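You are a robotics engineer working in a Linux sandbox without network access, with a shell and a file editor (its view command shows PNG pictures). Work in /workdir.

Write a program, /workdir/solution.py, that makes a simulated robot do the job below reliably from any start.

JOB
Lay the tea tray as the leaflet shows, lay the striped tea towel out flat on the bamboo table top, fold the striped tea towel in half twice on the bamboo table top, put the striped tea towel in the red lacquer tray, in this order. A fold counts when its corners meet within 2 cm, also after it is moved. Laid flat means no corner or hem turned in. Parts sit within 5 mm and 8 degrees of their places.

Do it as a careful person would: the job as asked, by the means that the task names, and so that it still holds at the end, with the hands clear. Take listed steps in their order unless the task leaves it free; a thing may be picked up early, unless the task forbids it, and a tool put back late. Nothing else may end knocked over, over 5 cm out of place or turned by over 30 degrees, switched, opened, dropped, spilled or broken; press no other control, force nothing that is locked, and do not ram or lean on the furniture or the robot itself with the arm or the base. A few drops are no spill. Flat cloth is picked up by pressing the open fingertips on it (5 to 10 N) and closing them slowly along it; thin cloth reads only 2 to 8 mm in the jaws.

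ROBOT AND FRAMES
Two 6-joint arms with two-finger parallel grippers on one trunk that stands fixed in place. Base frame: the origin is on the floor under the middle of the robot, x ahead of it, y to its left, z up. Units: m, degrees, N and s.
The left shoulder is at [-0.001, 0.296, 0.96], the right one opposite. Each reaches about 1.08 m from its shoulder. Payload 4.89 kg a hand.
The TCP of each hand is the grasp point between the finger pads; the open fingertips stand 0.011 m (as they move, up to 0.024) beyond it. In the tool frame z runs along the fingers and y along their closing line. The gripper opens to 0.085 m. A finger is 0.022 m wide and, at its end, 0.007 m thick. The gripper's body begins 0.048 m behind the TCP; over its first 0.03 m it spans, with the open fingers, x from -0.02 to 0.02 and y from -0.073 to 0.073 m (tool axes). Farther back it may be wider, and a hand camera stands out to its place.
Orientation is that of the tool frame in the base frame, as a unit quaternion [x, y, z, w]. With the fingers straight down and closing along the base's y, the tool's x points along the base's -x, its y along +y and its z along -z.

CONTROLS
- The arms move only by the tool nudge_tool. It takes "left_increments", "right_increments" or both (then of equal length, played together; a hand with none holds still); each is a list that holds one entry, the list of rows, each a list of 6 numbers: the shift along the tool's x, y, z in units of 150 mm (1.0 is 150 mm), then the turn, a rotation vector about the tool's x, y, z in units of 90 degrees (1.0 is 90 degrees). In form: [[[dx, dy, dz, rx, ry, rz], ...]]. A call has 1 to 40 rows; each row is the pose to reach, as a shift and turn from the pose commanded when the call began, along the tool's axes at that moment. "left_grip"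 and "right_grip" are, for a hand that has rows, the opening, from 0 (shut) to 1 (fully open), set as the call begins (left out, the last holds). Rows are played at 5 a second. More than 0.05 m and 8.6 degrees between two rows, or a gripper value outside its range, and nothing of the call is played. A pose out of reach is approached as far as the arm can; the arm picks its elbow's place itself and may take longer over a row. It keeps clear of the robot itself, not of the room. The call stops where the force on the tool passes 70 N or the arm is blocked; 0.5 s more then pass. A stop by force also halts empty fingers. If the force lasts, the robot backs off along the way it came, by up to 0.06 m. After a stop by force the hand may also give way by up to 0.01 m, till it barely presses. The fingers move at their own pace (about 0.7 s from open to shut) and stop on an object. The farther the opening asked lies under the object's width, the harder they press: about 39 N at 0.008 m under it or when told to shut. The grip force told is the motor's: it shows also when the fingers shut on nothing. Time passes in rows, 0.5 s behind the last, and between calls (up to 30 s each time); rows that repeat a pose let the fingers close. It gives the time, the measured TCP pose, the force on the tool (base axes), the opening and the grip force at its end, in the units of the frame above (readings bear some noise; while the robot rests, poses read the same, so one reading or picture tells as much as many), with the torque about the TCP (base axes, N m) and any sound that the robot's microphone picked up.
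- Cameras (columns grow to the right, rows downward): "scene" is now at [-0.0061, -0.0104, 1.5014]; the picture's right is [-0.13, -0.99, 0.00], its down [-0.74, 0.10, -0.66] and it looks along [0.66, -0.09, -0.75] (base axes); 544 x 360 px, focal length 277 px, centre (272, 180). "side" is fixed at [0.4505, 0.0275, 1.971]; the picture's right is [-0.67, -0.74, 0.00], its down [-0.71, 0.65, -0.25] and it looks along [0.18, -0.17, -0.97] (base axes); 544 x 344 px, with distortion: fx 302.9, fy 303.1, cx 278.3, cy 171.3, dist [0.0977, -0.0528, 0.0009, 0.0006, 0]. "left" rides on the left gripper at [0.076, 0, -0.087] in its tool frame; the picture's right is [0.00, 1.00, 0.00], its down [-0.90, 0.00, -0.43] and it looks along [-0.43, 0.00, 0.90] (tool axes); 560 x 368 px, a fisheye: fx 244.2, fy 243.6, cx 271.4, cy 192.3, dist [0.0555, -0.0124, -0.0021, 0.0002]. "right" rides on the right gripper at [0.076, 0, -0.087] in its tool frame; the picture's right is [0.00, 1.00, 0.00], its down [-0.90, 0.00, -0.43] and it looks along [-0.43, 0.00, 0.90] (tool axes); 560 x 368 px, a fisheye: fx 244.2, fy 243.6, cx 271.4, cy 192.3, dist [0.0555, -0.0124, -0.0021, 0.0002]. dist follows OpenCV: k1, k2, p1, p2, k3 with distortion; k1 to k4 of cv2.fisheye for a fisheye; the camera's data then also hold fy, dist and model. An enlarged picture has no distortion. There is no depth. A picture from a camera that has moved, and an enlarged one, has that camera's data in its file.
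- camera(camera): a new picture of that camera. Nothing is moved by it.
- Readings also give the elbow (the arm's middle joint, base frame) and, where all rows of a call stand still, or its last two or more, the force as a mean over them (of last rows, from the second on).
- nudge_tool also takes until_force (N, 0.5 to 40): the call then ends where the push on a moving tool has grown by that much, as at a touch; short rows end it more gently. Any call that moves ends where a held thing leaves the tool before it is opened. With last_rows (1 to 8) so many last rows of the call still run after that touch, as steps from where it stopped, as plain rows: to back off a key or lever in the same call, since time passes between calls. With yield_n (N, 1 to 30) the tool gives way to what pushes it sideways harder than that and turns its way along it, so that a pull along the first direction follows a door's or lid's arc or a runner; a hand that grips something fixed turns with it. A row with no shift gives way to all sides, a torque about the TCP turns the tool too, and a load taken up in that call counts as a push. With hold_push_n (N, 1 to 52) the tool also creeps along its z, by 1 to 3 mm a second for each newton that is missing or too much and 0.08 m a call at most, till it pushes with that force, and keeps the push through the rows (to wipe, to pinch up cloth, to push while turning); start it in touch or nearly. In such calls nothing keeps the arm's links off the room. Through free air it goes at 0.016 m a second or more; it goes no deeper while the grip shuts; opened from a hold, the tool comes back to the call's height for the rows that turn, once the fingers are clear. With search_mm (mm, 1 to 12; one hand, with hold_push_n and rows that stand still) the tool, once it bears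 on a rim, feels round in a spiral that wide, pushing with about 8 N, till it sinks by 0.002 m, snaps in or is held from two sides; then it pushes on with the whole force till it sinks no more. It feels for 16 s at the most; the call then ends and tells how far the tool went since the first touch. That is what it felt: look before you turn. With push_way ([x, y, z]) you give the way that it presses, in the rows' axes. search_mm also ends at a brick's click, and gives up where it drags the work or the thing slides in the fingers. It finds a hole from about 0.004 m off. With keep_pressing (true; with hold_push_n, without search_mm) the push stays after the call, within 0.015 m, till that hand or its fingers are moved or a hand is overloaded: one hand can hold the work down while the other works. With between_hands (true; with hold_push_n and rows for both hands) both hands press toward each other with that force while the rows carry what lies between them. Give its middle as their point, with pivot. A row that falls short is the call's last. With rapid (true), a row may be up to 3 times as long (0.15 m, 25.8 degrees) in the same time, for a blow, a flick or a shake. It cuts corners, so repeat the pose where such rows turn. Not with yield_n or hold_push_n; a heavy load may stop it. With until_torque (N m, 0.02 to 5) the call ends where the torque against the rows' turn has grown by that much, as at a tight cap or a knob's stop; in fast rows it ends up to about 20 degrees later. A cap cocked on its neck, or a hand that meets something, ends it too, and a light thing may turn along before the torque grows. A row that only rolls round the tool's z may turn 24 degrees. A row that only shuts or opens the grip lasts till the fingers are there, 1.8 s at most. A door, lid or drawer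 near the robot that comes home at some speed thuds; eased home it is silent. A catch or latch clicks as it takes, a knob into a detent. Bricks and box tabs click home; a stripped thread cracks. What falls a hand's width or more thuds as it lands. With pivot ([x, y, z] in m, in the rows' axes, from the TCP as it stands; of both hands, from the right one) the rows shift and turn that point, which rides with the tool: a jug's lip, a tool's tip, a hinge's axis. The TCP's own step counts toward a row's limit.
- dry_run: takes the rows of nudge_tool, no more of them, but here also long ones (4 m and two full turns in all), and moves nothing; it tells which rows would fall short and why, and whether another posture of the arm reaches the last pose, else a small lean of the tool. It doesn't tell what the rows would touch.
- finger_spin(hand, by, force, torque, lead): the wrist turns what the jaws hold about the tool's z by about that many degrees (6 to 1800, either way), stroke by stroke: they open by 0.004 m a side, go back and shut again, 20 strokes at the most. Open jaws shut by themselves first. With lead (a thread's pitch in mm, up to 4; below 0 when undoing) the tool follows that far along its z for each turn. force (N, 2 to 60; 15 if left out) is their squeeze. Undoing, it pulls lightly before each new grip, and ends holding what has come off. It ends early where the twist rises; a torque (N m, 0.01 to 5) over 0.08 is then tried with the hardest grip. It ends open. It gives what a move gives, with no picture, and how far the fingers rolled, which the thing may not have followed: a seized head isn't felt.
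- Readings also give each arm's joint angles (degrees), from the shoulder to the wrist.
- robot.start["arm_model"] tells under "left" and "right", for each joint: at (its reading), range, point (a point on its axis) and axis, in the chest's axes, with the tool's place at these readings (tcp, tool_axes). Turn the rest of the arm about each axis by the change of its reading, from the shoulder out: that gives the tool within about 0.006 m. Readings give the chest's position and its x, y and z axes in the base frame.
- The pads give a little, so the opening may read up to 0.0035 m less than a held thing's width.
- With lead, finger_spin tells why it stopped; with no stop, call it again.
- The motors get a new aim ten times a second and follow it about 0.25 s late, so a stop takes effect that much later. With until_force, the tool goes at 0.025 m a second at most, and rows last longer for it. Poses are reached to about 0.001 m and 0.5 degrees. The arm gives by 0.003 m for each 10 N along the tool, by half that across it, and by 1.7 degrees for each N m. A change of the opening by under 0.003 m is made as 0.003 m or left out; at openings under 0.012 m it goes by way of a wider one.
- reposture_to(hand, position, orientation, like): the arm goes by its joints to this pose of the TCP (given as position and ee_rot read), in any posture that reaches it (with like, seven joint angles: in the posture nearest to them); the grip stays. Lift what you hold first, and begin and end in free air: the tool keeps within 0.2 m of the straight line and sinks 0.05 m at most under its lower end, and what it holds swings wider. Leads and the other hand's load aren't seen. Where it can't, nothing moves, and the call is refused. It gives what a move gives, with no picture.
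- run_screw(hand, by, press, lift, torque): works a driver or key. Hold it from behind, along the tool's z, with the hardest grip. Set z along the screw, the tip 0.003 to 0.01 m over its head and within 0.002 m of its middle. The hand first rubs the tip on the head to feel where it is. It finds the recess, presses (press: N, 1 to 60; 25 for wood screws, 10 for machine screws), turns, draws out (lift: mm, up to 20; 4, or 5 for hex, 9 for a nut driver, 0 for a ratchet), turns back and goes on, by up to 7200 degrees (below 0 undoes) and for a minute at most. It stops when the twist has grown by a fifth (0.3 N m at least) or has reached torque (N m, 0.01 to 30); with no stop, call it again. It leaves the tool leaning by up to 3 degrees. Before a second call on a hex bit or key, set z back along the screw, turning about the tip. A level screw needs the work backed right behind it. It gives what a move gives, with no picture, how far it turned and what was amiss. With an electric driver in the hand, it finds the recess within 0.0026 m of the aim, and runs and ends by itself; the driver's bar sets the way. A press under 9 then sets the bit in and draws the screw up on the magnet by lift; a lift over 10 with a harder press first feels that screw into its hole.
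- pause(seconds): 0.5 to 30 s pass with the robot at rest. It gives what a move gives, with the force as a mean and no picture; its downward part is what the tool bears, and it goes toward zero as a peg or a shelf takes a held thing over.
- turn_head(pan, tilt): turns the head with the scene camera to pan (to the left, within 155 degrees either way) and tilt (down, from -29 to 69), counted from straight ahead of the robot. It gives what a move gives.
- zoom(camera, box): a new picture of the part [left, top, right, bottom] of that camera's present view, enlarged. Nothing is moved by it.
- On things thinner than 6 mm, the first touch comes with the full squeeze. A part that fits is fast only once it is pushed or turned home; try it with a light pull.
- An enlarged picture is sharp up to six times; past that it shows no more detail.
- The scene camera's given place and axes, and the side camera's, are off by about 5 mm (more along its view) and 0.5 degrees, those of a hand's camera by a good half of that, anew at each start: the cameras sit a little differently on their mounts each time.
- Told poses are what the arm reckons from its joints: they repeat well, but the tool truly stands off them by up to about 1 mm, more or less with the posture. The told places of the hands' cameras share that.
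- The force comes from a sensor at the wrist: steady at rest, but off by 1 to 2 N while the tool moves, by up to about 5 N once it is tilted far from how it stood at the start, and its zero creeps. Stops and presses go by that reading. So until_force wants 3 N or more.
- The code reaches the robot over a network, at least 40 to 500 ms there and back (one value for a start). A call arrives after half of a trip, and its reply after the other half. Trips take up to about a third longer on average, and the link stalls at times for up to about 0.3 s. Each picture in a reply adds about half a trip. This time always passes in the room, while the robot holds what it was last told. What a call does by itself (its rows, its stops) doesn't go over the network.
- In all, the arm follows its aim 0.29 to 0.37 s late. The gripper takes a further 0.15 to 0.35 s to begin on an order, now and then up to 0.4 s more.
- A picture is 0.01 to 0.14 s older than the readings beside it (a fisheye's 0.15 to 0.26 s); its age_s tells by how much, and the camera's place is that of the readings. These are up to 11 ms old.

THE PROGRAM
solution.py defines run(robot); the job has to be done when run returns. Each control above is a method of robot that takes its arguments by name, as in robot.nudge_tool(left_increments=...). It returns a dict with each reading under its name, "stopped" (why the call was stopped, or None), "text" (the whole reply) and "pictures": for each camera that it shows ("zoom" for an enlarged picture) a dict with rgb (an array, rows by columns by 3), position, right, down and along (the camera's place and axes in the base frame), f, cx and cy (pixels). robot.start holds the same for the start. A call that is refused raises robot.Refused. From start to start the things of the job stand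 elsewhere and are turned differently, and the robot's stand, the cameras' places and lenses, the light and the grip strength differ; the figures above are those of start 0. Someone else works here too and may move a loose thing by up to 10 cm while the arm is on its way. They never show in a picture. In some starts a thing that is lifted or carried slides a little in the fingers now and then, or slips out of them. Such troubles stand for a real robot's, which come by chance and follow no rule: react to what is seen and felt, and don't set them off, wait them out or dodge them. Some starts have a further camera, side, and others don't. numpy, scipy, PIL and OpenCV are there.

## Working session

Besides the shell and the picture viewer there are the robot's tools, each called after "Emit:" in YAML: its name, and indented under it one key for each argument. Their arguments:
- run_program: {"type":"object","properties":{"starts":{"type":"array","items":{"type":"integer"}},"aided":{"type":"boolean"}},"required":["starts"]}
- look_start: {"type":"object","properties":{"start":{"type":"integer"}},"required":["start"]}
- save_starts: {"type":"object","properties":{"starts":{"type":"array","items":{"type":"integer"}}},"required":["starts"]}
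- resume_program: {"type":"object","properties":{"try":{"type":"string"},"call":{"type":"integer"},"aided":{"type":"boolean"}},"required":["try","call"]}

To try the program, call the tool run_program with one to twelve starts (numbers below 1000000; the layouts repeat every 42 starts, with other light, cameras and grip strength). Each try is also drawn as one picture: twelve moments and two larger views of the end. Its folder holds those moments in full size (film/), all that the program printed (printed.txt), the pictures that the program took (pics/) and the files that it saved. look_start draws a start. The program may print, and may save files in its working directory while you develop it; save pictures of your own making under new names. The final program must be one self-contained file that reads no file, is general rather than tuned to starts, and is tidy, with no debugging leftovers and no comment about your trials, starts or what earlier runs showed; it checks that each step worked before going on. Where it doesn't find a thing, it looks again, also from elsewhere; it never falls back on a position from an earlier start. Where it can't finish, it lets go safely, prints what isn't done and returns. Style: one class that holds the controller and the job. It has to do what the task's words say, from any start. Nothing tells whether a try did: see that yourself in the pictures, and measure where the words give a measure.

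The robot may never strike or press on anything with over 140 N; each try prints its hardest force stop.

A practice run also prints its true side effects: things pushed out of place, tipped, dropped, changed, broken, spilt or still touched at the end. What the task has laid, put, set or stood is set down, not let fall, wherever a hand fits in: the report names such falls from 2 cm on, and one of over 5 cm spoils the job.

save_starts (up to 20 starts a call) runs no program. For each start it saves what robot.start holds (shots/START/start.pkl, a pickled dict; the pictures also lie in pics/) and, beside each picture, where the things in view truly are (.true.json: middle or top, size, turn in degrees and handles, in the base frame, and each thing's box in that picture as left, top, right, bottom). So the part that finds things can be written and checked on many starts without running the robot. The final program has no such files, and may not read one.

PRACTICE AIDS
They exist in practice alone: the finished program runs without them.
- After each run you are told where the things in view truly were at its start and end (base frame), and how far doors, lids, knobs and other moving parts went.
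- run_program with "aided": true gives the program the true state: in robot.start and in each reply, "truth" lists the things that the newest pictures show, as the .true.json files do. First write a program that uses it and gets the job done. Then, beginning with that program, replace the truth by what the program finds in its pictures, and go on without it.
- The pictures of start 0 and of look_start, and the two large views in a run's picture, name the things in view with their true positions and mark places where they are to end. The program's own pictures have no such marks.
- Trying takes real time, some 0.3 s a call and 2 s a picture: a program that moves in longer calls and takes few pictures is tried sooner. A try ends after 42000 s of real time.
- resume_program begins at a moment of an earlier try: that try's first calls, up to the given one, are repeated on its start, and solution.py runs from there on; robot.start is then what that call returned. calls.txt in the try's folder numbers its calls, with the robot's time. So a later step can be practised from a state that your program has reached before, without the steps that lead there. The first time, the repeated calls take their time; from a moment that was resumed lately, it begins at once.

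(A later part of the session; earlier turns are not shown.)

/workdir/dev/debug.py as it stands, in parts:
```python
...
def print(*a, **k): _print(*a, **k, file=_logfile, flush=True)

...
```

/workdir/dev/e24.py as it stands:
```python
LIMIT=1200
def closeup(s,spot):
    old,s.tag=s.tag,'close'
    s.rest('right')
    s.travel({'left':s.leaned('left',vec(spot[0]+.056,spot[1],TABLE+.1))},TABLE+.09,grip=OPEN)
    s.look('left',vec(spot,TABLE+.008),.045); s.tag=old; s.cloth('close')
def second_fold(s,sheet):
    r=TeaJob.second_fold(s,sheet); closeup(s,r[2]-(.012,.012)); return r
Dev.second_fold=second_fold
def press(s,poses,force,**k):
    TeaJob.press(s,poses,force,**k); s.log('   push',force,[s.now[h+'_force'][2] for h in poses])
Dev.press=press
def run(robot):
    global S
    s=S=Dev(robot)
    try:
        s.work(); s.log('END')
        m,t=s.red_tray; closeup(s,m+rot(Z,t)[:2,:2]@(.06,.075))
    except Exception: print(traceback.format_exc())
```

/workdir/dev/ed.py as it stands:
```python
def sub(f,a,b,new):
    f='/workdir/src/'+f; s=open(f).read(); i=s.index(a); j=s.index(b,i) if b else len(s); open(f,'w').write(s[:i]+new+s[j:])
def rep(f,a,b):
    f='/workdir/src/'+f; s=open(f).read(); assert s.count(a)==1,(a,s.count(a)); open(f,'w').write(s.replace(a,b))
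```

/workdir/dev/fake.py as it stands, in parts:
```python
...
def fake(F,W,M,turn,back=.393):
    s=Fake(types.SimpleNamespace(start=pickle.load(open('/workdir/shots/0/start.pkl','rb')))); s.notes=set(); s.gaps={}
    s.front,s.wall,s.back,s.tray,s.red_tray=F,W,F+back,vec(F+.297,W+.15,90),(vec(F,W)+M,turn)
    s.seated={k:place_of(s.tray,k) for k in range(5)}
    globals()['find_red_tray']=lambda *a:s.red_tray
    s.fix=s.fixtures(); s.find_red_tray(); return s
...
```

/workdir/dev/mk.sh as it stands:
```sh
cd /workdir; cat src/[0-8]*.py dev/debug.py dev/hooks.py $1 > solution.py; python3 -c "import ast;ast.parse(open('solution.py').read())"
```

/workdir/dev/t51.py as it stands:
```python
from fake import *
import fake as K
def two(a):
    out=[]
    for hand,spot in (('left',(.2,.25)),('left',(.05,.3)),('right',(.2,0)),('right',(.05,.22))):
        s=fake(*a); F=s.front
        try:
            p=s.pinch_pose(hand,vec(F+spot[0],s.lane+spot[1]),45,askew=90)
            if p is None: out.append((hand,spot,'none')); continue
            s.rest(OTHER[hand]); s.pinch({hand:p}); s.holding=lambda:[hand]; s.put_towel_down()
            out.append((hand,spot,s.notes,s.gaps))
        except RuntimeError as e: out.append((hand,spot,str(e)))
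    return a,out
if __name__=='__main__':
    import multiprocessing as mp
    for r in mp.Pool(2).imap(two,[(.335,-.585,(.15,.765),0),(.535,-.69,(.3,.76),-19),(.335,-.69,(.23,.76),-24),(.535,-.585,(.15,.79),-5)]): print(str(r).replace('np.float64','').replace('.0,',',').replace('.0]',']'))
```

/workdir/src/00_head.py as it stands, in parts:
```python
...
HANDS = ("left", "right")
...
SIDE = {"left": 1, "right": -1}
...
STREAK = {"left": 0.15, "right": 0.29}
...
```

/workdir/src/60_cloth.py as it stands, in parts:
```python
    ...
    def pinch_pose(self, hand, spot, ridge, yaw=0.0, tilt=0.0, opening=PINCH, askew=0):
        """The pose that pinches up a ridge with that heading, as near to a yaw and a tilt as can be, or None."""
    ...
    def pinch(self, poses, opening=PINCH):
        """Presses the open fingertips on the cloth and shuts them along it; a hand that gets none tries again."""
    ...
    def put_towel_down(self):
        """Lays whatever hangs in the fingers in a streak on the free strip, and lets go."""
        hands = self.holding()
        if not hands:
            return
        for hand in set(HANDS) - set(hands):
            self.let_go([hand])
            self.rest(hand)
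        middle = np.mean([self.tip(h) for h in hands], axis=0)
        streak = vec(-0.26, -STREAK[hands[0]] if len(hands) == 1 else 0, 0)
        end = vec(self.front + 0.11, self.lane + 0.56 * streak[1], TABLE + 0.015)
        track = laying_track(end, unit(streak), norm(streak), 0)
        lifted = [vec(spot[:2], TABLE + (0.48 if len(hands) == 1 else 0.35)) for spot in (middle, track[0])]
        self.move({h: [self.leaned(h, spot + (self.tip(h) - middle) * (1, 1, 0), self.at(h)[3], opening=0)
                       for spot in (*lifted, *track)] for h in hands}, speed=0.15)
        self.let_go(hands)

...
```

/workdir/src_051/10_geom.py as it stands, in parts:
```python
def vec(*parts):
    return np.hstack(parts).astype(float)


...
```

```bash
cd /workdir/dev; cat > p_tmp.py <<'EOF'
from ed import *
rep('60_cloth.py','''        streak = vec(-0.26, -STREAK[hands[0]] if len(hands) == 1 else 0, 0)
''','''        depth = min(0.26, 0.71 - self.front) if "left" in hands else 0.26
        streak = -vec(depth, STREAK[hands[0]] if len(hands) == 1 else 0, 0)
''')
EOF
python3 p_tmp.py; cat >> t51.py <<'EOF'
    for a in [(.535,-.69,(.3,.76),-19),(.335,-.69,(.23,.76),-24),(.485,-.69,(.23,.76),-24)]:
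      for sp in (.07,.14,.2):
        s=fake(*a); F=s.front
        try:
            s.pinch({h:s.pinch_pose(h,vec(F+.1,s.lane+sp*SIDE[h]),90,-89*SIDE[h]) for h in HANDS}); s.put_towel_down(); print(a,sp,s.notes,s.gaps)
        except RuntimeError as e: print(a,sp,e)
EOF
python3 t51.py
```

```text
((0.335, -0.585, (0.15, 0.765), 0), [('left', (0.2, 0.25), set(), {}), ('left', (0.05, 0.3), set(), {}), ('right', (0.2, 0), set(), {}), ('right', (0.05, 0.22), 'none')])
((0.535, -0.69, (0.3, 0.76), -19), [('left', (0.2, 0.25), 'none'), ('left', (0.05, 0.3), set(), {}), ('right', (0.2, 0), set(), {}), ('right', (0.05, 0.22), set(), {})])
((0.335, -0.69, (0.23, 0.76), -24), [('left', (0.2, 0.25), set(), {}), ('left', (0.05, 0.3), set(), {}), ('right', (0.2, 0), set(), {}), ('right', (0.05, 0.22), set(), {})])
((0.535, -0.585, (0.15, 0.79), -5), [('left', (0.2, 0.25), set(), {}), ('left', (0.05, 0.3), set(), {}), ('right', (0.2, 0), set(), {}), ('right', (0.05, 0.22), 'none')])
(0.535, -0.69, (0.3, 0.76), -19) 0.07 set() {}
(0.535, -0.69, (0.3, 0.76), -19) 0.14 set() {}
(0.535, -0.69, (0.3, 0.76), -19) 0.2 set() {}
(0.335, -0.69, (0.23, 0.76), -24) 0.07 set() {}
(0.335, -0.69, (0.23, 0.76), -24) 0.14 set() {}
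(0.335, -0.69, (0.23, 0.76), -24) 0.2 set() {}
(0.485, -0.69, (0.23, 0.76), -24) 0.07 set() {}
(0.485, -0.69, (0.23, 0.76), -24) 0.14 set() {}
(0.485, -0.69, (0.23, 0.76), -24) 0.2 set() {}
```

```bash
cd /workdir; sh dev/mk.sh dev/e24.py; rm -rf src_052; cp -r src src_052
```

```text
(no output)
```

Emit:
run_program:
  starts: [42,43,44,45,46,47,52,56,57,59,60,61]
  aided: true

```text
start 42: the program ran to its end; ended at 726 s after 311 calls; force stops 0; side effects: none; picture: runs/053_start42/film.png
truly, at the start (base frame, m): clay teapot middle [0.616, -0.485, 0.767], turned -85.0 degrees; teapot lid middle [0.533, -0.399, 0.754], turned -167.0 degrees; small tea cup middle [0.576, -0.161, 0.756], turned -163.0 degrees; small tea cup middle [0.538, -0.29, 0.756], turned 76.0 degrees; small tea cup middle [0.773, -0.27, 0.756], turned 49.0 degrees; striped tea towel middle [0.71, -0.041, 0.76], its own corners [[0.745, 0.074, 0.741], [0.672, -0.015, 0.742], [0.694, -0.167, 0.741], [0.753, 0.017, 0.758]], 23% lying open; bamboo table top top [0.834, -0.12, 0.74], turned -90.0 degrees; towel tray top [0.635, 0.181, 0.744], turned -89.0 degrees; red lacquer tray middle [0.635, 0.181, 0.749], turned -89.0 degrees; tea tray middle [0.784, -0.435, 0.751], turned -90.0 degrees
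truly, at the end (base frame, m): clay teapot middle [0.785, -0.495, 0.785], turned -90.0 degrees; teapot lid middle [0.784, -0.495, 0.82], turned -167.0 degrees; small tea cup middle [0.751, -0.355, 0.774], turned -163.0 degrees; small tea cup middle [0.751, -0.418, 0.774], turned 76.0 degrees; small tea cup middle [0.809, -0.386, 0.774], turned 50.0 degrees; striped tea towel middle [0.636, 0.185, 0.749], its own corners [[0.704, 0.273, 0.756], [0.704, 0.271, 0.754], [0.702, 0.272, 0.749], [0.695, 0.27, 0.745]], 26% lying open; bamboo table top top [0.834, -0.12, 0.74], turned -90.0 degrees; towel tray top [0.635, 0.181, 0.744], turned -89.0 degrees; red lacquer tray middle [0.635, 0.181, 0.749], turned -89.0 degrees; tea tray middle [0.784, -0.435, 0.751], turned -90.0 degrees

start 43: the program ran to its end; ended at 699 s after 284 calls; force stops 0; side effects: none; picture: runs/053_start43/film.png
truly, at the start (base frame, m): clay teapot middle [0.612, -0.509, 0.767], turned -91.0 degrees; teapot lid middle [0.52, -0.518, 0.754], turned 174.0 degrees; small tea cup middle [0.673, -0.272, 0.756], turned -68.0 degrees; small tea cup middle [0.524, -0.298, 0.756], turned -47.0 degrees; small tea cup middle [0.537, -0.39, 0.756], turned 178.0 degrees; striped tea towel middle [0.709, -0.121, 0.761], its own corners [[0.694, -0.012, 0.741], [0.674, -0.131, 0.741], [0.745, -0.236, 0.741], [0.816, -0.028, 0.752]], 24% lying open; bamboo table top top [0.784, -0.12, 0.74], turned -90.0 degrees; towel tray top [0.741, 0.211, 0.744], turned -95.0 degrees; red lacquer tray middle [0.741, 0.211, 0.749], turned -95.0 degrees; tea tray middle [0.734, -0.435, 0.751], turned -90.0 degrees
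truly, at the end (base frame, m): clay teapot middle [0.734, -0.494, 0.785], turned -90.0 degrees; teapot lid middle [0.736, -0.494, 0.82], turned 174.0 degrees; small tea cup middle [0.759, -0.388, 0.774], turned -69.0 degrees; small tea cup middle [0.701, -0.356, 0.774], turned -47.0 degrees; small tea cup middle [0.7, -0.42, 0.774], turned 178.0 degrees; striped tea towel middle [0.746, 0.214, 0.748], its own corners [[0.819, 0.296, 0.748], [0.812, 0.296, 0.747], [0.822, 0.294, 0.755], [0.822, 0.293, 0.747]], 26% lying open; bamboo table top top [0.784, -0.12, 0.74], turned -90.0 degrees; towel tray top [0.741, 0.211, 0.744], turned -95.0 degrees; red lacquer tray middle [0.741, 0.211, 0.749], turned -95.0 degrees; tea tray middle [0.734, -0.435, 0.751], turned -90.0 degrees

start 44: the program ran to its end; ended at 575 s after 266 calls; force stops 0; side effects: none; picture: runs/053_start44/film.png
truly, at the start (base frame, m): clay teapot middle [0.604, -0.493, 0.767], turned -87.0 degrees; teapot lid middle [0.5, -0.543, 0.754], turned -34.0 degrees; small tea cup middle [0.503, -0.316, 0.756], turned -95.0 degrees; small tea cup middle [0.572, -0.366, 0.756], turned -180.0 degrees; small tea cup middle [0.616, -0.247, 0.756], turned -159.0 degrees; striped tea towel middle [0.78, -0.132, 0.759], its own corners [[0.768, -0.011, 0.741], [0.74, -0.129, 0.742], [0.78, -0.25, 0.741], [0.836, -0.078, 0.76]], 22% lying open; bamboo table top top [0.784, -0.12, 0.74], turned -90.0 degrees; towel tray top [0.639, 0.199, 0.744], turned -103.0 degrees; red lacquer tray middle [0.639, 0.199, 0.749], turned -103.0 degrees; tea tray middle [0.734, -0.435, 0.751], turned -90.0 degrees
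truly, at the end (base frame, m): clay teapot middle [0.733, -0.495, 0.785], turned -90.0 degrees; teapot lid middle [0.733, -0.495, 0.82], turned -34.0 degrees; small tea cup middle [0.7, -0.358, 0.774], turned -96.0 degrees; small tea cup middle [0.761, -0.388, 0.774], turned -179.0 degrees; small tea cup middle [0.7, -0.419, 0.774], turned -159.0 degrees; striped tea towel middle [0.638, 0.206, 0.748], its own corners [[0.725, 0.269, 0.745], [0.721, 0.273, 0.748], [0.73, 0.268, 0.749], [0.722, 0.27, 0.752]], 26% lying open; bamboo table top top [0.784, -0.12, 0.74], turned -90.0 degrees; towel tray top [0.639, 0.199, 0.744], turned -103.0 degrees; red lacquer tray middle [0.639, 0.199, 0.749], turned -103.0 degrees; tea tray middle [0.734, -0.435, 0.751], turned -90.0 degrees

start 45: the program ran to its end; ended at 530 s after 241 calls; force stops 0; side effects: none; picture: runs/053_start45/film.png
truly, at the start (base frame, m): clay teapot middle [0.504, -0.56, 0.767], turned -89.0 degrees; teapot lid middle [0.438, -0.346, 0.754], turned 131.0 degrees; small tea cup middle [0.512, -0.445, 0.756], turned 67.0 degrees; small tea cup middle [0.432, -0.44, 0.756], turned -9.0 degrees; small tea cup middle [0.501, -0.226, 0.756], turned 33.0 degrees; striped tea towel middle [0.705, -0.121, 0.763], its own corners [[0.72, -0.003, 0.741], [0.67, -0.123, 0.741], [0.677, -0.247, 0.741], [0.837, -0.104, 0.741]], 26% lying open; towel tray top [0.545, 0.129, 0.744], turned -88.0 degrees; red lacquer tray middle [0.545, 0.129, 0.749], turned -88.0 degrees; tea tray middle [0.684, -0.485, 0.751], turned -90.0 degrees
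truly, at the end (base frame, m): clay teapot middle [0.684, -0.544, 0.785], turned -90.0 degrees; teapot lid middle [0.683, -0.544, 0.82], turned 131.0 degrees; small tea cup middle [0.711, -0.438, 0.774], turned 67.0 degrees; small tea cup middle [0.651, -0.469, 0.774], turned -7.0 degrees; small tea cup middle [0.65, -0.407, 0.774], turned 32.0 degrees; striped tea towel middle [0.585, -0.163, 0.742], its own corners [[0.761, -0.019, 0.749], [0.42, -0.03, 0.76], [0.41, -0.312, 0.741], [0.763, -0.305, 0.741]], 97% lying open; bamboo table top top [0.734, -0.17, 0.74], turned -90.0 degrees; towel tray top [0.545, 0.13, 0.744], turned -89.0 degrees; red lacquer tray middle [0.545, 0.13, 0.749], turned -89.0 degrees

start 46: the program ran to its end; ended at 758 s after 333 calls; force stops 0; side effects: none; picture: runs/053_start46/film.png
truly, at the start (base frame, m): clay teapot middle [0.586, -0.478, 0.767], turned -97.0 degrees; teapot lid middle [0.486, -0.519, 0.754], turned 23.0 degrees; small tea cup middle [0.546, -0.186, 0.756], turned 105.0 degrees; small tea cup middle [0.608, -0.259, 0.756], turned -179.0 degrees; small tea cup middle [0.708, -0.26, 0.756], turned -96.0 degrees; striped tea towel middle [0.73, -0.127, 0.762], its own corners [[0.754, -0.006, 0.741], [0.693, -0.125, 0.741], [0.723, -0.236, 0.741], [0.776, -0.078, 0.764]], 21% lying open; towel tray top [0.717, 0.201, 0.744], turned -95.0 degrees; tea tray middle [0.734, -0.435, 0.751], turned -90.0 degrees; red lacquer tray middle [0.717, 0.201, 0.749], turned -95.0 degrees
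truly, at the end (base frame, m): clay teapot middle [0.736, -0.495, 0.785], turned -90.0 degrees; teapot lid middle [0.736, -0.495, 0.82], turned 23.0 degrees; small tea cup middle [0.701, -0.357, 0.774], turned 106.0 degrees; small tea cup middle [0.7, -0.419, 0.774], turned -179.0 degrees; small tea cup middle [0.761, -0.388, 0.774], turned -96.0 degrees; striped tea towel middle [0.724, 0.203, 0.749], its own corners [[0.804, 0.281, 0.747], [0.793, 0.283, 0.759], [0.793, 0.283, 0.754], [0.789, 0.284, 0.755]], 26% lying open; bamboo table top top [0.784, -0.12, 0.74], turned -90.0 degrees; towel tray top [0.717, 0.201, 0.744], turned -95.0 degrees; red lacquer tray middle [0.717, 0.201, 0.749], turned -95.0 degrees; tea tray middle [0.734, -0.435, 0.751], turned -90.0 degrees

start 47: the program ran to its end; ended at 681 s after 293 calls; force stops 0; side effects: none; picture: runs/053_start47/film.png
truly, at the start (base frame, m): clay teapot middle [0.679, -0.547, 0.767], turned 61.0 degrees; teapot lid middle [0.572, -0.613, 0.754], turned 145.0 degrees; small tea cup middle [0.552, -0.524, 0.756], turned 69.0 degrees; small tea cup middle [0.609, -0.358, 0.756], turned 66.0 degrees; small tea cup middle [0.712, -0.301, 0.756], turned 77.0 degrees; striped tea towel middle [0.787, -0.189, 0.76], its own corners [[0.755, -0.068, 0.741], [0.753, -0.191, 0.741], [0.815, -0.295, 0.741], [0.907, -0.181, 0.741]], 24% lying open; bamboo table top top [0.884, -0.22, 0.74], turned -90.0 degrees; towel tray top [0.781, 0.077, 0.744], turned -109.0 degrees; red lacquer tray middle [0.781, 0.077, 0.749], turned -109.0 degrees
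truly, at the end (base frame, m): clay teapot middle [0.832, -0.596, 0.785], turned -88.0 degrees; teapot lid middle [0.833, -0.595, 0.82], turned 146.0 degrees; small tea cup middle [0.799, -0.517, 0.774], turned 68.0 degrees; small tea cup middle [0.8, -0.455, 0.774], turned 66.0 degrees; small tea cup middle [0.858, -0.487, 0.774], turned 78.0 degrees; striped tea towel middle [0.655, -0.248, 0.742], its own corners [[0.57, -0.094, 0.741], [0.574, -0.113, 0.752], [0.588, -0.405, 0.741], [0.566, -0.39, 0.746]], 52% lying open; bamboo table top top [0.884, -0.22, 0.74], turned -90.0 degrees; towel tray top [0.781, 0.077, 0.744], turned -109.0 degrees; red lacquer tray middle [0.781, 0.077, 0.749], turned -109.0 degrees; leaflet middle [1.043, -0.332, 0.873], turned -84.0 degrees

start 52: the program ran to its end; ended at 594 s after 214 calls; force stops 0; side effects: none; picture: runs/053_start52/film.png
truly, at the start (base frame, m): clay teapot middle [0.588, -0.505, 0.767], turned -95.0 degrees; teapot lid middle [0.584, -0.177, 0.754], turned 152.0 degrees; small tea cup middle [0.484, -0.36, 0.756], turned -58.0 degrees; small tea cup middle [0.478, -0.531, 0.756], turned -94.0 degrees; small tea cup middle [0.648, -0.265, 0.756], turned -70.0 degrees; striped tea towel middle [0.736, -0.092, 0.759], its own corners [[0.753, 0.025, 0.741], [0.695, -0.087, 0.741], [0.733, -0.199, 0.741], [0.859, -0.025, 0.741]], 26% lying open; bamboo table top top [0.784, -0.12, 0.74], turned -90.0 degrees; towel tray top [0.689, 0.199, 0.744], turned -96.0 degrees; red lacquer tray middle [0.689, 0.199, 0.749], turned -96.0 degrees; tea tray middle [0.734, -0.435, 0.751], turned -90.0 degrees
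truly, at the end (base frame, m): clay teapot middle [0.735, -0.495, 0.785], turned -90.0 degrees; teapot lid middle [0.735, -0.495, 0.82], turned 152.0 degrees; small tea cup middle [0.7, -0.419, 0.774], turned -63.0 degrees; small tea cup middle [0.702, -0.358, 0.774], turned -64.0 degrees; small tea cup middle [0.76, -0.388, 0.774], turned -71.0 degrees; striped tea towel middle [0.639, -0.113, 0.741], its own corners [[0.467, -0.016, 0.748], [0.812, -0.012, 0.763], [0.815, -0.257, 0.744], [0.459, -0.253, 0.747]], 90% lying open; bamboo table top top [0.784, -0.12, 0.74], turned -90.0 degrees; towel tray top [0.689, 0.199, 0.744], turned -96.0 degrees; red lacquer tray middle [0.689, 0.199, 0.749], turned -96.0 degrees

start 56: the program ran to its end; ended at 634 s after 277 calls; force stops 0; side effects: none; picture: runs/053_start56/film.png
truly, at the start (base frame, m): clay teapot middle [0.64, -0.559, 0.767], turned -88.0 degrees; teapot lid middle [0.525, -0.536, 0.754], turned -85.0 degrees; small tea cup middle [0.596, -0.406, 0.756], turned -86.0 degrees; small tea cup middle [0.602, -0.247, 0.756], turned 7.0 degrees; small tea cup middle [0.749, -0.318, 0.756], turned -84.0 degrees; striped tea towel middle [0.713, -0.175, 0.761], its own corners [[0.707, -0.059, 0.741], [0.666, -0.169, 0.742], [0.731, -0.289, 0.741], [0.844, -0.13, 0.759]], 26% lying open; bamboo table top top [0.834, -0.17, 0.74], turned -90.0 degrees; towel tray top [0.759, 0.112, 0.744], turned -93.0 degrees; red lacquer tray middle [0.759, 0.112, 0.749], turned -93.0 degrees
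truly, at the end (base frame, m): clay teapot middle [0.784, -0.545, 0.785], turned -89.0 degrees; teapot lid middle [0.784, -0.546, 0.82], turned -86.0 degrees; small tea cup middle [0.75, -0.468, 0.774], turned -88.0 degrees; small tea cup middle [0.751, -0.407, 0.774], turned 7.0 degrees; small tea cup middle [0.81, -0.438, 0.774], turned -84.0 degrees; striped tea towel middle [0.763, 0.117, 0.748], its own corners [[0.837, 0.196, 0.745], [0.832, 0.197, 0.751], [0.841, 0.197, 0.752], [0.832, 0.198, 0.754]], 26% lying open; bamboo table top top [0.834, -0.17, 0.74], turned -90.0 degrees; towel tray top [0.759, 0.112, 0.744], turned -93.0 degrees; red lacquer tray middle [0.759, 0.112, 0.749], turned -93.0 degrees; tea tray middle [0.784, -0.485, 0.751], turned -90.0 degrees

start 57: the program ran to its end; ended at 640 s after 277 calls; force stops 0; side effects: none; picture: runs/053_start57/film.png
truly, at the start (base frame, m): clay teapot middle [0.6, -0.49, 0.767], turned -90.0 degrees; teapot lid middle [0.509, -0.261, 0.754], turned 174.0 degrees; small tea cup middle [0.521, -0.418, 0.756], turned 170.0 degrees; small tea cup middle [0.614, -0.352, 0.756], turned 161.0 degrees; small tea cup middle [0.492, -0.526, 0.756], turned 140.0 degrees; striped tea towel middle [0.689, -0.174, 0.761], its own corners [[0.697, -0.067, 0.741], [0.645, -0.171, 0.741], [0.699, -0.297, 0.741], [0.8, -0.113, 0.741]], 25% lying open; bamboo table top top [0.784, -0.12, 0.74], turned -90.0 degrees; towel tray top [0.617, 0.18, 0.744], turned -109.0 degrees; red lacquer tray middle [0.617, 0.18, 0.749], turned -109.0 degrees; tea tray middle [0.734, -0.435, 0.751], turned -90.0 degrees
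truly, at the end (base frame, m): clay teapot middle [0.734, -0.496, 0.785], turned -91.0 degrees; teapot lid middle [0.732, -0.495, 0.82], turned 180.0 degrees; small tea cup middle [0.7, -0.418, 0.774], turned 170.0 degrees; small tea cup middle [0.758, -0.387, 0.774], turned 161.0 degrees; small tea cup middle [0.702, -0.358, 0.774], turned 140.0 degrees; striped tea towel middle [0.636, -0.143, 0.741], its own corners [[0.813, 0.007, 0.748], [0.465, -0.002, 0.751], [0.458, -0.293, 0.743], [0.813, -0.286, 0.742]], 99% lying open; bamboo table top top [0.784, -0.12, 0.74], turned -90.0 degrees; towel tray top [0.617, 0.18, 0.744], turned -109.0 degrees; red lacquer tray middle [0.617, 0.18, 0.749], turned -109.0 degrees

start 59: the program ran to its end; ended at 544 s after 230 calls; force stops 0; side effects: none; picture: runs/053_start59/film.png
truly, at the start (base frame, m): clay teapot middle [0.679, -0.556, 0.767], turned -101.0 degrees; teapot lid middle [0.583, -0.567, 0.754], turned 85.0 degrees; small tea cup middle [0.581, -0.428, 0.756], turned 78.0 degrees; small tea cup middle [0.705, -0.418, 0.756], turned 106.0 degrees; small tea cup middle [0.616, -0.323, 0.756], turned -90.0 degrees; striped tea towel middle [0.746, -0.121, 0.76], its own corners [[0.762, -0.004, 0.741], [0.703, -0.107, 0.742], [0.754, -0.238, 0.741], [0.842, -0.033, 0.76]], 23% lying open; bamboo table top top [0.884, -0.17, 0.74], turned -90.0 degrees; towel tray top [0.793, 0.146, 0.744], turned -102.0 degrees; tea tray middle [0.834, -0.485, 0.751], turned -90.0 degrees; red lacquer tray middle [0.793, 0.146, 0.749], turned -102.0 degrees
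truly, at the end (base frame, m): clay teapot middle [0.835, -0.544, 0.785], turned -91.0 degrees; teapot lid middle [0.835, -0.544, 0.82], turned 85.0 degrees; small tea cup middle [0.801, -0.468, 0.774], turned 79.0 degrees; small tea cup middle [0.859, -0.437, 0.774], turned 106.0 degrees; small tea cup middle [0.8, -0.407, 0.774], turned -87.0 degrees; striped tea towel middle [0.791, -0.237, 0.748], its own corners [[0.935, -0.076, 0.744], [0.77, -0.256, 0.742], [0.588, -0.342, 0.741], [0.905, -0.298, 0.741]], 36% lying open; bamboo table top top [0.884, -0.17, 0.74], turned -90.0 degrees; towel tray top [0.793, 0.146, 0.744], turned -102.0 degrees; red lacquer tray middle [0.793, 0.146, 0.749], turned -102.0 degrees

start 60: the program ran to its end; ended at 543 s after 254 calls; force stops 0; side effects: none; picture: runs/053_start60/film.png
truly, at the start (base frame, m): clay teapot middle [0.608, -0.544, 0.767], turned -95.0 degrees; teapot lid middle [0.492, -0.556, 0.754], turned -85.0 degrees; small tea cup middle [0.489, -0.401, 0.756], turned -76.0 degrees; small tea cup middle [0.57, -0.404, 0.756], turned 63.0 degrees; small tea cup middle [0.529, -0.31, 0.756], turned -56.0 degrees; striped tea towel middle [0.745, -0.158, 0.762], its own corners [[0.713, -0.049, 0.741], [0.713, -0.17, 0.742], [0.782, -0.264, 0.741], [0.757, -0.107, 0.767]], 20% lying open; bamboo table top top [0.784, -0.17, 0.74], turned -90.0 degrees; towel tray top [0.626, 0.116, 0.744], turned -81.0 degrees; tea tray middle [0.734, -0.485, 0.751], turned -90.0 degrees; red lacquer tray middle [0.626, 0.116, 0.749], turned -81.0 degrees
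truly, at the end (base frame, m): clay teapot middle [0.733, -0.545, 0.785], turned -90.0 degrees; teapot lid middle [0.732, -0.544, 0.82], turned -85.0 degrees; small tea cup middle [0.7, -0.469, 0.774], turned -76.0 degrees; small tea cup middle [0.76, -0.438, 0.774], turned 63.0 degrees; small tea cup middle [0.7, -0.407, 0.774], turned -55.0 degrees; striped tea towel middle [0.628, 0.114, 0.748], its own corners [[0.683, 0.208, 0.745], [0.679, 0.208, 0.746], [0.678, 0.213, 0.748], [0.675, 0.21, 0.751]], 26% lying open; bamboo table top top [0.784, -0.17, 0.74], turned -90.0 degrees; towel tray top [0.626, 0.116, 0.744], turned -81.0 degrees; red lacquer tray middle [0.626, 0.116, 0.749], turned -81.0 degrees; tea tray middle [0.734, -0.485, 0.751], turned -90.0 degrees

start 61: the program ran to its end; ended at 14 s after 11 calls; force stops 0; side effects: none; picture: runs/053_start61/film.png
truly, at the start (base frame, m): clay teapot middle [0.632, -0.494, 0.767], turned -88.0 degrees; teapot lid middle [0.543, -0.584, 0.754], turned -86.0 degrees; small tea cup middle [0.542, -0.481, 0.756], turned 132.0 degrees; small tea cup middle [0.615, -0.229, 0.756], turned 90.0 degrees; small tea cup middle [0.611, -0.332, 0.756], turned -23.0 degrees; striped tea towel middle [0.734, -0.141, 0.761], its own corners [[0.762, -0.027, 0.741], [0.686, -0.136, 0.741], [0.709, -0.246, 0.741], [0.781, -0.075, 0.741]], 20% lying open; bamboo table top top [0.834, -0.17, 0.74], turned -90.0 degrees; towel tray top [0.64, 0.129, 0.744], turned -89.0 degrees; red lacquer tray middle [0.64, 0.129, 0.749], turned -89.0 degrees; tea tray middle [0.784, -0.485, 0.751], turned -90.0 degrees
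truly, at the end (base frame, m): clay teapot middle [0.632, -0.494, 0.767], turned -88.0 degrees; teapot lid middle [0.543, -0.584, 0.754], turned -86.0 degrees; small tea cup middle [0.542, -0.481, 0.756], turned 132.0 degrees; small tea cup middle [0.615, -0.229, 0.756], turned 90.0 degrees; small tea cup middle [0.611, -0.332, 0.756], turned -23.0 degrees; striped tea towel middle [0.734, -0.141, 0.761], its own corners [[0.762, -0.027, 0.741], [0.686, -0.136, 0.741], [0.709, -0.246, 0.741], [0.781, -0.075, 0.741]], 20% lying open; bamboo table top top [0.834, -0.17, 0.74], turned -90.0 degrees; towel tray top [0.64, 0.129, 0.744], turned -89.0 degrees; red lacquer tray middle [0.64, 0.129, 0.749], turned -89.0 degrees; leaflet middle [1.055, -0.35, 0.873], turned -88.0 degrees
```

```bash
cd /workdir; cat runs/053_start61/log.txt | cut -c1-250 | tail -20; cat runs/053_start61/printed.txt; python3 dev/f5.py 053 | cut -c1-420
```

```text
Stopped, as the tea tray was not found. Not done: finding the table and the tea tray; laying the tea tray; spreading and folding the towel into the red tray; seeing that the tea tray is still laid.
[11|13s|16] END
Traceback (most recent call last):
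  File "solution.py", line 1868, in run
    m,t=s.red_tray; closeup(s,m+rot(Z,t)[:2,:2]@(.06,.075))
    ^^^
TypeError: cannot unpack non-iterable NoneType object

42: TEA@92 D p D O D O F flat@208 h9 h10 h10 q13 q12 q18/10 q15 TEA@308 **END@309 1600s**
     
43: TEA@92 D O D O F flat@180 h16 h15 h22/7 q20/17 q18/14 q22/12 q13 TEA@281 **END@282 1536s**
     
44: TEA@104 D O F flat@162 h6 h6 h7 q10 q9 q13 q10 TEA@263 **END@264 1165s**
     
45: TEA@100 D p p p D p D O F flat@241 KeyError: 'time'
46: TEA@102 D O D p D O F flat@218 s flat@229 h10 h10 h14 q17/16 q18/17 q19/17 q17/15 TEA@330 **END@331 1625s**
     
47: TEA@148 D O F flat@206 s flat@217 O F flat@255 s s flat@274 h27/27X [289: the fold came out uneven.] p KeyError: 'time'
52: TEA@93 D O D [149: the towel has left the fingers.] p D O F KeyError: 'time'
56: TEA@104 D O F flat@162 s flat@173 h24/15 h23/14 h23/14 q10 q9 q18/10 q10 TEA@274 **END@275 1259s**
     
57: TEA@148 D O D O D O F flat@266 s flat@277 KeyError: 'time'
59: TEA@92 D [118: the towel has left the fingers.] p p D p D O D O KeyError: 'time'
60: TEA@92 D O F flat@150 h7 h7 h7 q12 q11 q13 q10 TEA@251 **END@252 1103s**
     
61: Stopped, as the tea tray was not found. Not done: finding the table and the tea  **END@11 16s**
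      TypeError: cannot unpack non-iterable NoneType object
```

```bash
cd /workdir; python3 dev/f7.py 053 | cut -c1-200; python3 dev/f3.py 053 | cut -c1-220
```

```text
053_42 223 axis -1.0 mid -0.1 stripe 0.2 yaw -1.0 face 3 near-far L [1 6] R [2 9]
053_43 195 axis -2.2 mid -1.1 stripe -0.7 yaw -2.2 face 3 near-far L [3 6] R [3 8]
053_44 177 axis 0.6 mid -0.2 stripe -0.2 yaw 0.6 face 1 near-far L [ 0 -5] R [ 3 -5]
053_46 244 axis 2.7 mid 1.3 stripe 0.8 yaw 2.7 face 1 near-far L [-1 -6] R [ 2 -7]
053_47 289 axis 2.0 mid 1.2 stripe 1.5 yaw 2.0 face 1 near-far L [  4 -19] R [ 22 -15]
053_56 188 axis 4.5 mid 3.7 stripe 3.8 yaw 4.5 face 1 near-far L [  8 -13] R [ 4 -5]
053_60 165 axis 1.0 mid 0.4 stripe 0.2 yaw 1.0 face 1 near-far L [ 0 -7] R [ 1 -1]
shear [-286736.3058       0.2049] sd 8.05656026262487 4.474464522319699
axis,yaw,face [-187065.14    187065.9692     -11.1686       5.8649] sd 8.05656026262487 3.350198558074412
[1. 3.]
053_42 252 Fy [-5, 5, -5, 4] span [138 136] jut [[-26 -3] [-17 1]] in hand [[-12 9 11] [-2 10 15]] laid [[7 -8] [-6 -5]] end [[11 -3] [7 -1]] base moved [2 -9]
053_43 224 Fy [0, 1, -2, 3] span [136 130] jut [[-17 12] [-21 -9]] in hand [[-5 11 15] [-10 10 13]] laid [[-5 -9] [5 -12]] end [[3 -4] [7 -8]] base moved [-3 2]
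053_44 206 Fy [-2, 2, -4, 4] span [137 134] jut [[-20 -5] [-15 -4]] in hand [[-6 10 13] [-1 10 11]] laid [[-10 -8] [-9 -11]] end [[0 -3] [-4 -4]] base moved [-1 -1]
053_46 273 Fy [-9, 8, -6, 5] span [133 131] jut [[-24 2] [-14 -8]] in hand [[-7 16 20] [1 16 17]] laid [[-1 -7] [-3 -10]] end [[16 -2] [5 -3]] base moved [-11 16]
053_56 217 Fy [-2, 2, -2, 1] span [136 136] jut [[-23 -3] [-19 -1]] in hand [[-7 12 16] [-4 13 14]] laid [[-11 -8] [-10 -11]] end [[1 -1] [-3 -2]] base moved [-5 0]
053_60 194 Fy [-2, 1, -5, 3] span [136 133] jut [[-20 -1] [-18 -4]] in hand [[-3 16 19] [-1 15 16]] laid [[-21 -7] [-18 -9]] end [[-10 5] [-9 1]] base moved [-1 7]Traceback (most recent call last):
  File "/workdir/dev/f3.py", line 6, in <module>
    s=pickle.load(open(sorted(glob.glob(d+'/state*.pkl'))[0],'rb')); O=vec(s['front'],s['wall'],TABLE)
                       ~~~~~~~~~~~~~~~~~~~~~~~~~~~~~~~~~~^^^
IndexError: list index out of range
```

```bash
cd /workdir; ls runs/053_start61 runs/053_start61/pics; cat src/20_vision.py; sed -n 1,75p src/25_teavision.py
```

```text
runs/053_start61:
calls.txt
film
film.png
log.txt
look003.pkl
look005.pkl
look007.pkl
look009.pkl
look011.pkl
pics
printed.txt
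solution.py

runs/053_start61/pics:
000_left.json
000_left.png
000_right.json
000_right.png
000_scene.json
000_scene.png
000_side.json
000_side.png
003_right.json
003_right.png
006_right.json
006_right.png
008_right.json
008_right.png
010_right.json
010_right.png
013_right.json
013_right.png


def project(pic, points):
    """Pixels at which a picture shows points of the base frame."""
    d = np.asarray(points, float) - pic["position"]
    x, y, z = d @ pic["right"], d @ pic["down"], d @ pic["along"]
    if pic.get("model") == "fisheye":
        r = np.maximum(np.hypot(x, y), 1e-9)
        t = np.minimum(np.arctan2(r, z), 1.5)
        scale = t * (1 + sum(k * t ** (2 * i + 2) for i, k in enumerate(pic["dist"]))) / r
    else:
        scale = 1 / np.maximum(z, 1e-3)
    return np.stack([pic["cx"] + pic["f"] * x * scale,
                     pic["cy"] + pic.get("fy", pic["f"]) * y * scale], -1) - 0.5


def finger_blocks(opening):
    """The fingers and the palm as convex blocks of points, in the tool's axes."""
    sections = finger_sections(opening)
    blocks = [[(a * (x + 0.001), side * y, z + 0.002) for z, x, y0, y1 in pair
               for a in (-1, 1) for y in (y0 - 0.003, y1 + 0.004)]
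              for side in (-1, 1) for pair in zip(sections, sections[1:])]
    blocks.append([(x, y, z) for x in (-0.032, 0.034) for y in (-0.04, 0.04) for z in (-0.056, -0.08)])
    return np.array(blocks)


def unhidden(pic, blocks):
    """Mask of the pixels that show the room and not one of the convex blocks."""
    mask = np.ones(pic["rgb"].shape[:2], np.uint8)
    if pic.get("model") == "fisheye":
        mask = cv2.circle(mask * 0, (int(pic["cx"]), int(pic["cy"])), int(1.08 * pic["f"]), 1, -1)
    for block in blocks:
        pixels = np.clip(project(pic, block), -1e4, 1e4)
        cv2.fillConvexPoly(mask, cv2.convexHull(pixels.astype(np.int32)), 0)
    return mask


def wood_colour(rgb, mask):
    """The bamboo's colour in a picture: the reference for all other colours in it."""
    c = rgb[::3, ::3][mask[::3, ::3] > 0].astype(np.float32) + 1
    r, g, b = c.T
    wood = (r > 70) & (g / r > 0.6) & (g / r < 0.95) & (b / g < 0.8)
    return np.median(c[wood] if wood.sum() > 50 else c, axis=0)


def sample(pic, points):
    """Colours (as multiples of the bamboo's) at a 2-D array of points, and which of them are in view."""
    uv = np.clip(project(pic, points), -1e4, 1e4).astype(np.float32)
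    seen = cv2.remap(pic["mask"], uv, None, cv2.INTER_NEAREST) > 0
    return cv2.remap(pic["tone"], uv, None, cv2.INTER_LINEAR, borderMode=cv2.BORDER_REPLICATE), seen


def grid(centre, half, step, z):
    """A level grid of points; its first index runs along x, its second along y."""
    hx, hy = (np.round(np.broadcast_to(half, 2) / step)).astype(int)
    x, y = np.mgrid[-hx:hx + 1, -hy:hy + 1] * step
    return np.stack([x + centre[0], y + centre[1], np.full(x.shape, z)], -1)


def remounted(pic, mount):
    """The picture with its camera shifted (m) and turned (rad) in the camera's own axes."""
    C = np.stack([pic["right"], pic["down"], pic["along"]], 1)
    right, below, along = (C @ cv2.Rodrigues(mount[3:])[0]).T
    return {**pic, "position": pic["position"] + C @ mount[:3], "right": right, "down": below, "along": along}


def hues(tone):
    """How much greener than red, and how much bluer than green, a colour is than the bamboo."""
    light = np.log(tone + 0.02)
    return light[..., 1] - light[..., 0], light[..., 2] - light[..., 1]


def clay_share(tone):
    green, blue = hues(tone)
    return np.clip((0.5 * blue - green) / 0.22, 0, 1)


def materials(tone):
    green, blue = hues(tone)
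    return {"wood": (np.abs(green) < 0.09) & (blue + green < 0.22) & (blue < 0.16),
            "pale": (green > 0.09) & (green < 0.3) & (blue + green > 0.26),
            "teal": (green > 0.31) & (blue > 0.2),
            "clay": (0.5 * blue - green > 0.12) & (green < -0.04),
            "red": green < -0.2}


def disc(radius):
    n = int(np.ceil(radius))
    return (np.hypot(*np.mgrid[-n:n + 1, -n:n + 1]) <= radius).astype(np.uint8)


def grown(mask, radius):
    change = cv2.dilate if radius > 0 else cv2.erode
    return change(mask.astype(np.uint8), disc(abs(radius))) > 0


def largest(mask, weight=None):
    """The connected part of a mask with the most pixels, or the most weight."""
    labels, count = ndimage.label(mask)
    sums = np.bincount(labels[mask if weight is None else mask & weight], minlength=count + 1)
    return (labels == sums.argmax()) & mask


def round_spots(mask, points, radius, least, allowed=True):
    """Middles of the round patches of that radius in a mask, the clearest first."""
    step = points[1, 0, 0] - points[0, 0, 0]
    kernels = [disc(r / step).astype(np.float32) for r in (0.9 * radius, radius + 0.004, radius + 0.011)]
    inner, near, far = (cv2.filter2D(mask.astype(np.float32), -1, k) for k in kernels)
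    score = (inner / kernels[0].sum() - 0.8 * (far - near) / (kernels[2].sum() - kernels[1].sum())) * allowed
    spots = []
    while score.max() > least:
        spots.append(points.reshape(-1, 3)[score.argmax()])
        score[norm(points - spots[-1]) < 1.7 * radius] = 0
    return spots


def fit_ring(pic, guess, radius, shade, reach=0.012):
    """Finds a level ring across which shade(colour) rises outward: its middle and its radius, or None."""
    step = 0.0005
    points = grid(guess, radius + reach + 0.003, step, guess[2])
    tone, seen = sample(pic, points)
    slopes = np.array(np.gradient(cv2.GaussianBlur(shade(tone), (0, 0), 1.2))) * seen
    slopes /= np.hypot(*slopes) + np.percentile(np.hypot(*slopes), 90) + 1e-6
    n = int(radius / step) + 5
    way = np.mgrid[-n:n + 1, -n:n + 1] * step / radius
    band = np.exp(-((np.hypot(*way) - 1) * radius / 0.0008) ** 2)
    votes = sum(cv2.filter2D(s, -1, w * band) for s, w in zip(slopes, way))
    centre = points.reshape(-1, 3)[np.argmax(np.where(norm(points - guess) < reach, votes, -np.inf))]

    rays, radii = towards(np.arange(0, 360, 3)), radius + np.arange(-0.003, 0.003, 0.0001)
    tone, seen = sample(pic, centre + radii[:, None] * np.c_[rays, np.zeros(len(rays))][:, None])
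    rise = ndimage.gaussian_filter(shade(tone), (0.7, 3), order=(0, 1), mode=("wrap", "nearest"))
    usable = seen.all(1) & (rise.max(1) > 0.25 * np.percentile(rise.max(1), 80))
    if usable.mean() < 0.35:
        return None
    A, found = np.c_[rays, np.ones(len(rays))][usable], radii[rise.argmax(1)][usable]
    fit = vec(0, 0, np.median(found))
    for width in (0.001, 0.0006, 0.0004, 0.0003, 0.0003):
        weight = 1 / (1 + ((found - A @ fit) / width) ** 2)
        fit = np.linalg.lstsq(A * weight[:, None], found * weight, rcond=None)[0]
    if np.sum(np.abs(found - A @ fit) < 0.0005) < max(0.3 * len(rays), 0.55 * seen.all(1).sum()):
        return None
    return centre + vec(fit[:2], 0), fit[2]


def find_table(pic):
    """The x of the table's front edge and the y of its right edge, which stands at the wall."""
    points = grid((0.65, -0.25), (0.45, 0.65), 0.002, TABLE)
    tone, seen = sample(pic, points)
    wood = materials(tone)["wood"] & seen
    top = largest(grown(grown(grown(wood, 1), -10), 9))
    edges = []
    for axis in (0, 1):
        border = top & (np.cumsum(top, axis) == 1) & np.roll(seen & ~wood, 6, axis)
        votes = ndimage.gaussian_filter1d(border.sum(1 - axis).astype(float), 1.5)
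        edges.append(points[0, 0, axis] + (votes.argmax() - 0.5) * 0.002 if votes.max() > 12 else None)
    return edges


def on_tray(tray, local, height):
    """Base-frame places of points given in the axes of the tea tray (x, y, heading)."""
    flat = tray[:2] + np.atleast_2d(local) @ rot(Z, tray[2])[:2, :2].T
    return np.c_[flat, np.full(len(flat), TABLE + height)]


def place_of(tray, slot):
    _, recess, height = PLACES[slot]
    return on_tray(tray, RECESSES[recess], height)[0]


def raised(pic, foot, height):
    """Where a part stands that is seen at a foot on the table, if in truth it stands that much higher."""
    eye = pic["position"]
    return vec(foot[:2] + (eye - foot)[:2] * height / (eye[2] - TABLE - 0.03), TABLE + height)


def find_tea_tray(pic, parts=(), was=None):
    """The tea tray's rough place (x, y, heading), by the pattern of its recesses and of the parts in them."""
    points = grid((0.7, -0.25), (0.35, 0.55), 0.002, TABLE + TRAY_TOP)
    tone, seen = sample(pic, points)
    dark = seen & (tone[..., 0] < 0.72 * cv2.morphologyEx(tone[..., 0], cv2.MORPH_CLOSE, disc(17)))
    large, small = (np.reshape(round_spots(dark, points, RECESS_RADII[cups], 0.6) + [
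        raised(pic, foot, RECESS_FLOOR) for kind, foot in parts if (kind == "cup") == cups], (-1, 3))[:, :2]
        for cups in (0, 1))
    best = (0.03, None)
    for angle in range(-180, 180) if was is None else was[2] + np.arange(-50, 51):
        middles = [s - p for s, p in zip((large, small, small, small), RECESSES @ rot(Z, angle)[:2, :2].T)]
        for middle in np.vstack(middles[:2]):
            hits = np.array([m[norm(m - middle).argmin()] for m in middles if len(m)])
            hits = hits[norm(hits - middle) < 0.011]
            if len(hits) == 4 or len(hits) == 3 and was is not None and norm(middle - was[:2]) < 0.12:
                cost = norm(hits - hits.mean(0)).sum() + 0.02 * (4 - len(hits))
                best = min(best, (cost, vec(hits.mean(0), angle)), key=lambda b: b[0])
    return best[1]


def fit_tray(tray, marks):
    """The tray's place that best fits some measured middles, given by the numbers of their recesses."""
    def misses(v):
        return np.ravel([(on_tray(v, RECESSES[i], 0)[0] - mark)[:2] for i, mark in marks.items()])

    return optimize.least_squares(misses, tray, x_scale=(0.001, 0.001, 1)).x


def tray_shift(tray, other):
    return norm(on_tray(tray, RECESSES, 0) - on_tray(other, RECESSES, 0)).max()


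def find_recesses(pic, tray, reach=0.012):
    """The middles of those recesses that lie open in a picture, by their numbers."""
    rings = [fit_ring(pic, p, r, lambda tone: np.log(tone[..., 0] + 0.3), reach)
             for p, r in zip(on_tray(tray, RECESSES, TRAY_TOP), RECESS_RADII)]
    return {i: ring[0] for i, ring in enumerate(rings) if ring and abs(ring[1] - RECESS_RADII[i]) < 0.0015}


def fit_mount(pics, tray):
    """How a hand's camera sits on its mount, and the tray's place, from several views of the recesses."""
    views = [(pic, i, project(pic, p)) for pic in pics for i, p in find_recesses(pic, tray).items()]
```

```bash
cd /workdir; cat dev/util.py | head -40; grep -n "def overview" -A10 src/50_tea.py; python3 - <<'EOF'
from PIL import Image
ims=[Image.open(f'/workdir/runs/053_start61/pics/{n}.png').convert('RGB') for n in ('003_right','006_right','008_right','013_right')]
W=Image.new('RGB',(1400,920))
for k,i in enumerate(ims): W.paste(i.resize((700,460)),(700*(k%2),460*(k//2)))
W.save('/workdir/view/m.jpg',quality=90)
EOF
```

```text
import glob, json, pickle, sys
sys.path.insert(0,'/workdir/dev')
from montage import montage
from PIL import Image
for f in sorted(glob.glob('/workdir/src/[0-3]*.py')): exec(compile(open(f).read(),f,'exec'))
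np.set_printoptions(precision=4, suppress=True, linewidth=200)
def truth(i):
    T={}
    for f in glob.glob(f'/workdir/shots/{i}/pics/*.true.json'):
        for t in json.load(open(f))['things']: T[t['name'],tuple(t.get('centre',t.get('top')))]=t
    return list(T.values())
def prep(pic):
    pic['tone']=(pic['rgb'].astype(np.float32)+1)/wood_colour(pic['rgb'],pic['mask']); return pic
def startpic(i,h):
    st=pickle.load(open(f'/workdir/shots/{i}/start.pkl','rb')); pic=st['pictures'][h]
    pic['mask']=unhidden(pic,np.array(st[h+'_position'])+finger_blocks(st[h+'_gripper_width'])@Rotation.from_quat(st[h+'_ee_rot']).as_matrix().T) if h!='scene' else np.ones(pic['rgb'].shape[:2],np.uint8)
    return prep(pic)
def filepic(f):
    pic={k:(np.array(v) if isinstance(v,list) else v) for k,v in json.load(open(f.replace('.png','.json'))).items()}
    pic['rgb']=np.array(Image.open(f).convert('RGB')); pic['mask']=np.ones(pic['rgb'].shape[:2],np.uint8)
    return prep(pic)
def disp(tone,seen=None):
    im=np.clip(tone*np.array([190,150,95]),0,255).astype(np.uint8)
    if seen is not None: im[~seen]=im[~seen]//2+np.array([60,0,60],np.uint8)
    return im
def flip(im): return np.ascontiguousarray(im[::-1,::-1])
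def lookpic(f):
    p=pickle.load(open(f,'rb')); im=cv2.imdecode(p.pop('png'),cv2.IMREAD_UNCHANGED); p['rgb']=np.ascontiguousarray(im[...,:3]); p['mask']=np.ascontiguousarray(im[...,3]); p['file']=f
    return prep(p)
def looks(pat,tag=None):
    out=[]
    for f in sorted(glob.glob(f'/workdir/runs/{pat}/**/look*.pkl',recursive=True)):
        p=lookpic(f)
        if tag is None or p['tag']==tag: out.append(p)
    return out
def drawview(pic,view,marks=(),truthc=None):
    tone,seen=sample(pic,view['points']); im=np.ascontiguousarray(disp(tone,seen)); o=view['points'][0,0,:2]
    px=lambda p:tuple(np.round((np.asarray(p)[:2]-o)/VIEW_STEP).astype(int)[::-1].tolist())
    im[view['towel']&~grown(view['towel'],-1)]=(255,255,0)
    tips=find_tips(view)
59:    def overview(self, attempt=0):
60-        """A picture of the table's right half, each further attempt from another place."""
61-        offset = ((0, 0), (-0.04, 0.12), (0.04, -0.05), (0, 0.25))[attempt % 4]
62-        self.travel({"right": self.leaned("right", vec(vec(self.front + 0.2, self.wall + 0.26) + offset, 1.07))},
63-                    grip=OPEN)
64-        return self.look("right")
65-
66-    def sightings(self, pic):
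67-        return find_parts(pic, vec(self.front, self.back - 0.02, self.wall, self.wall + 0.9))
68-
69-    def loose_parts(self, pic):
```

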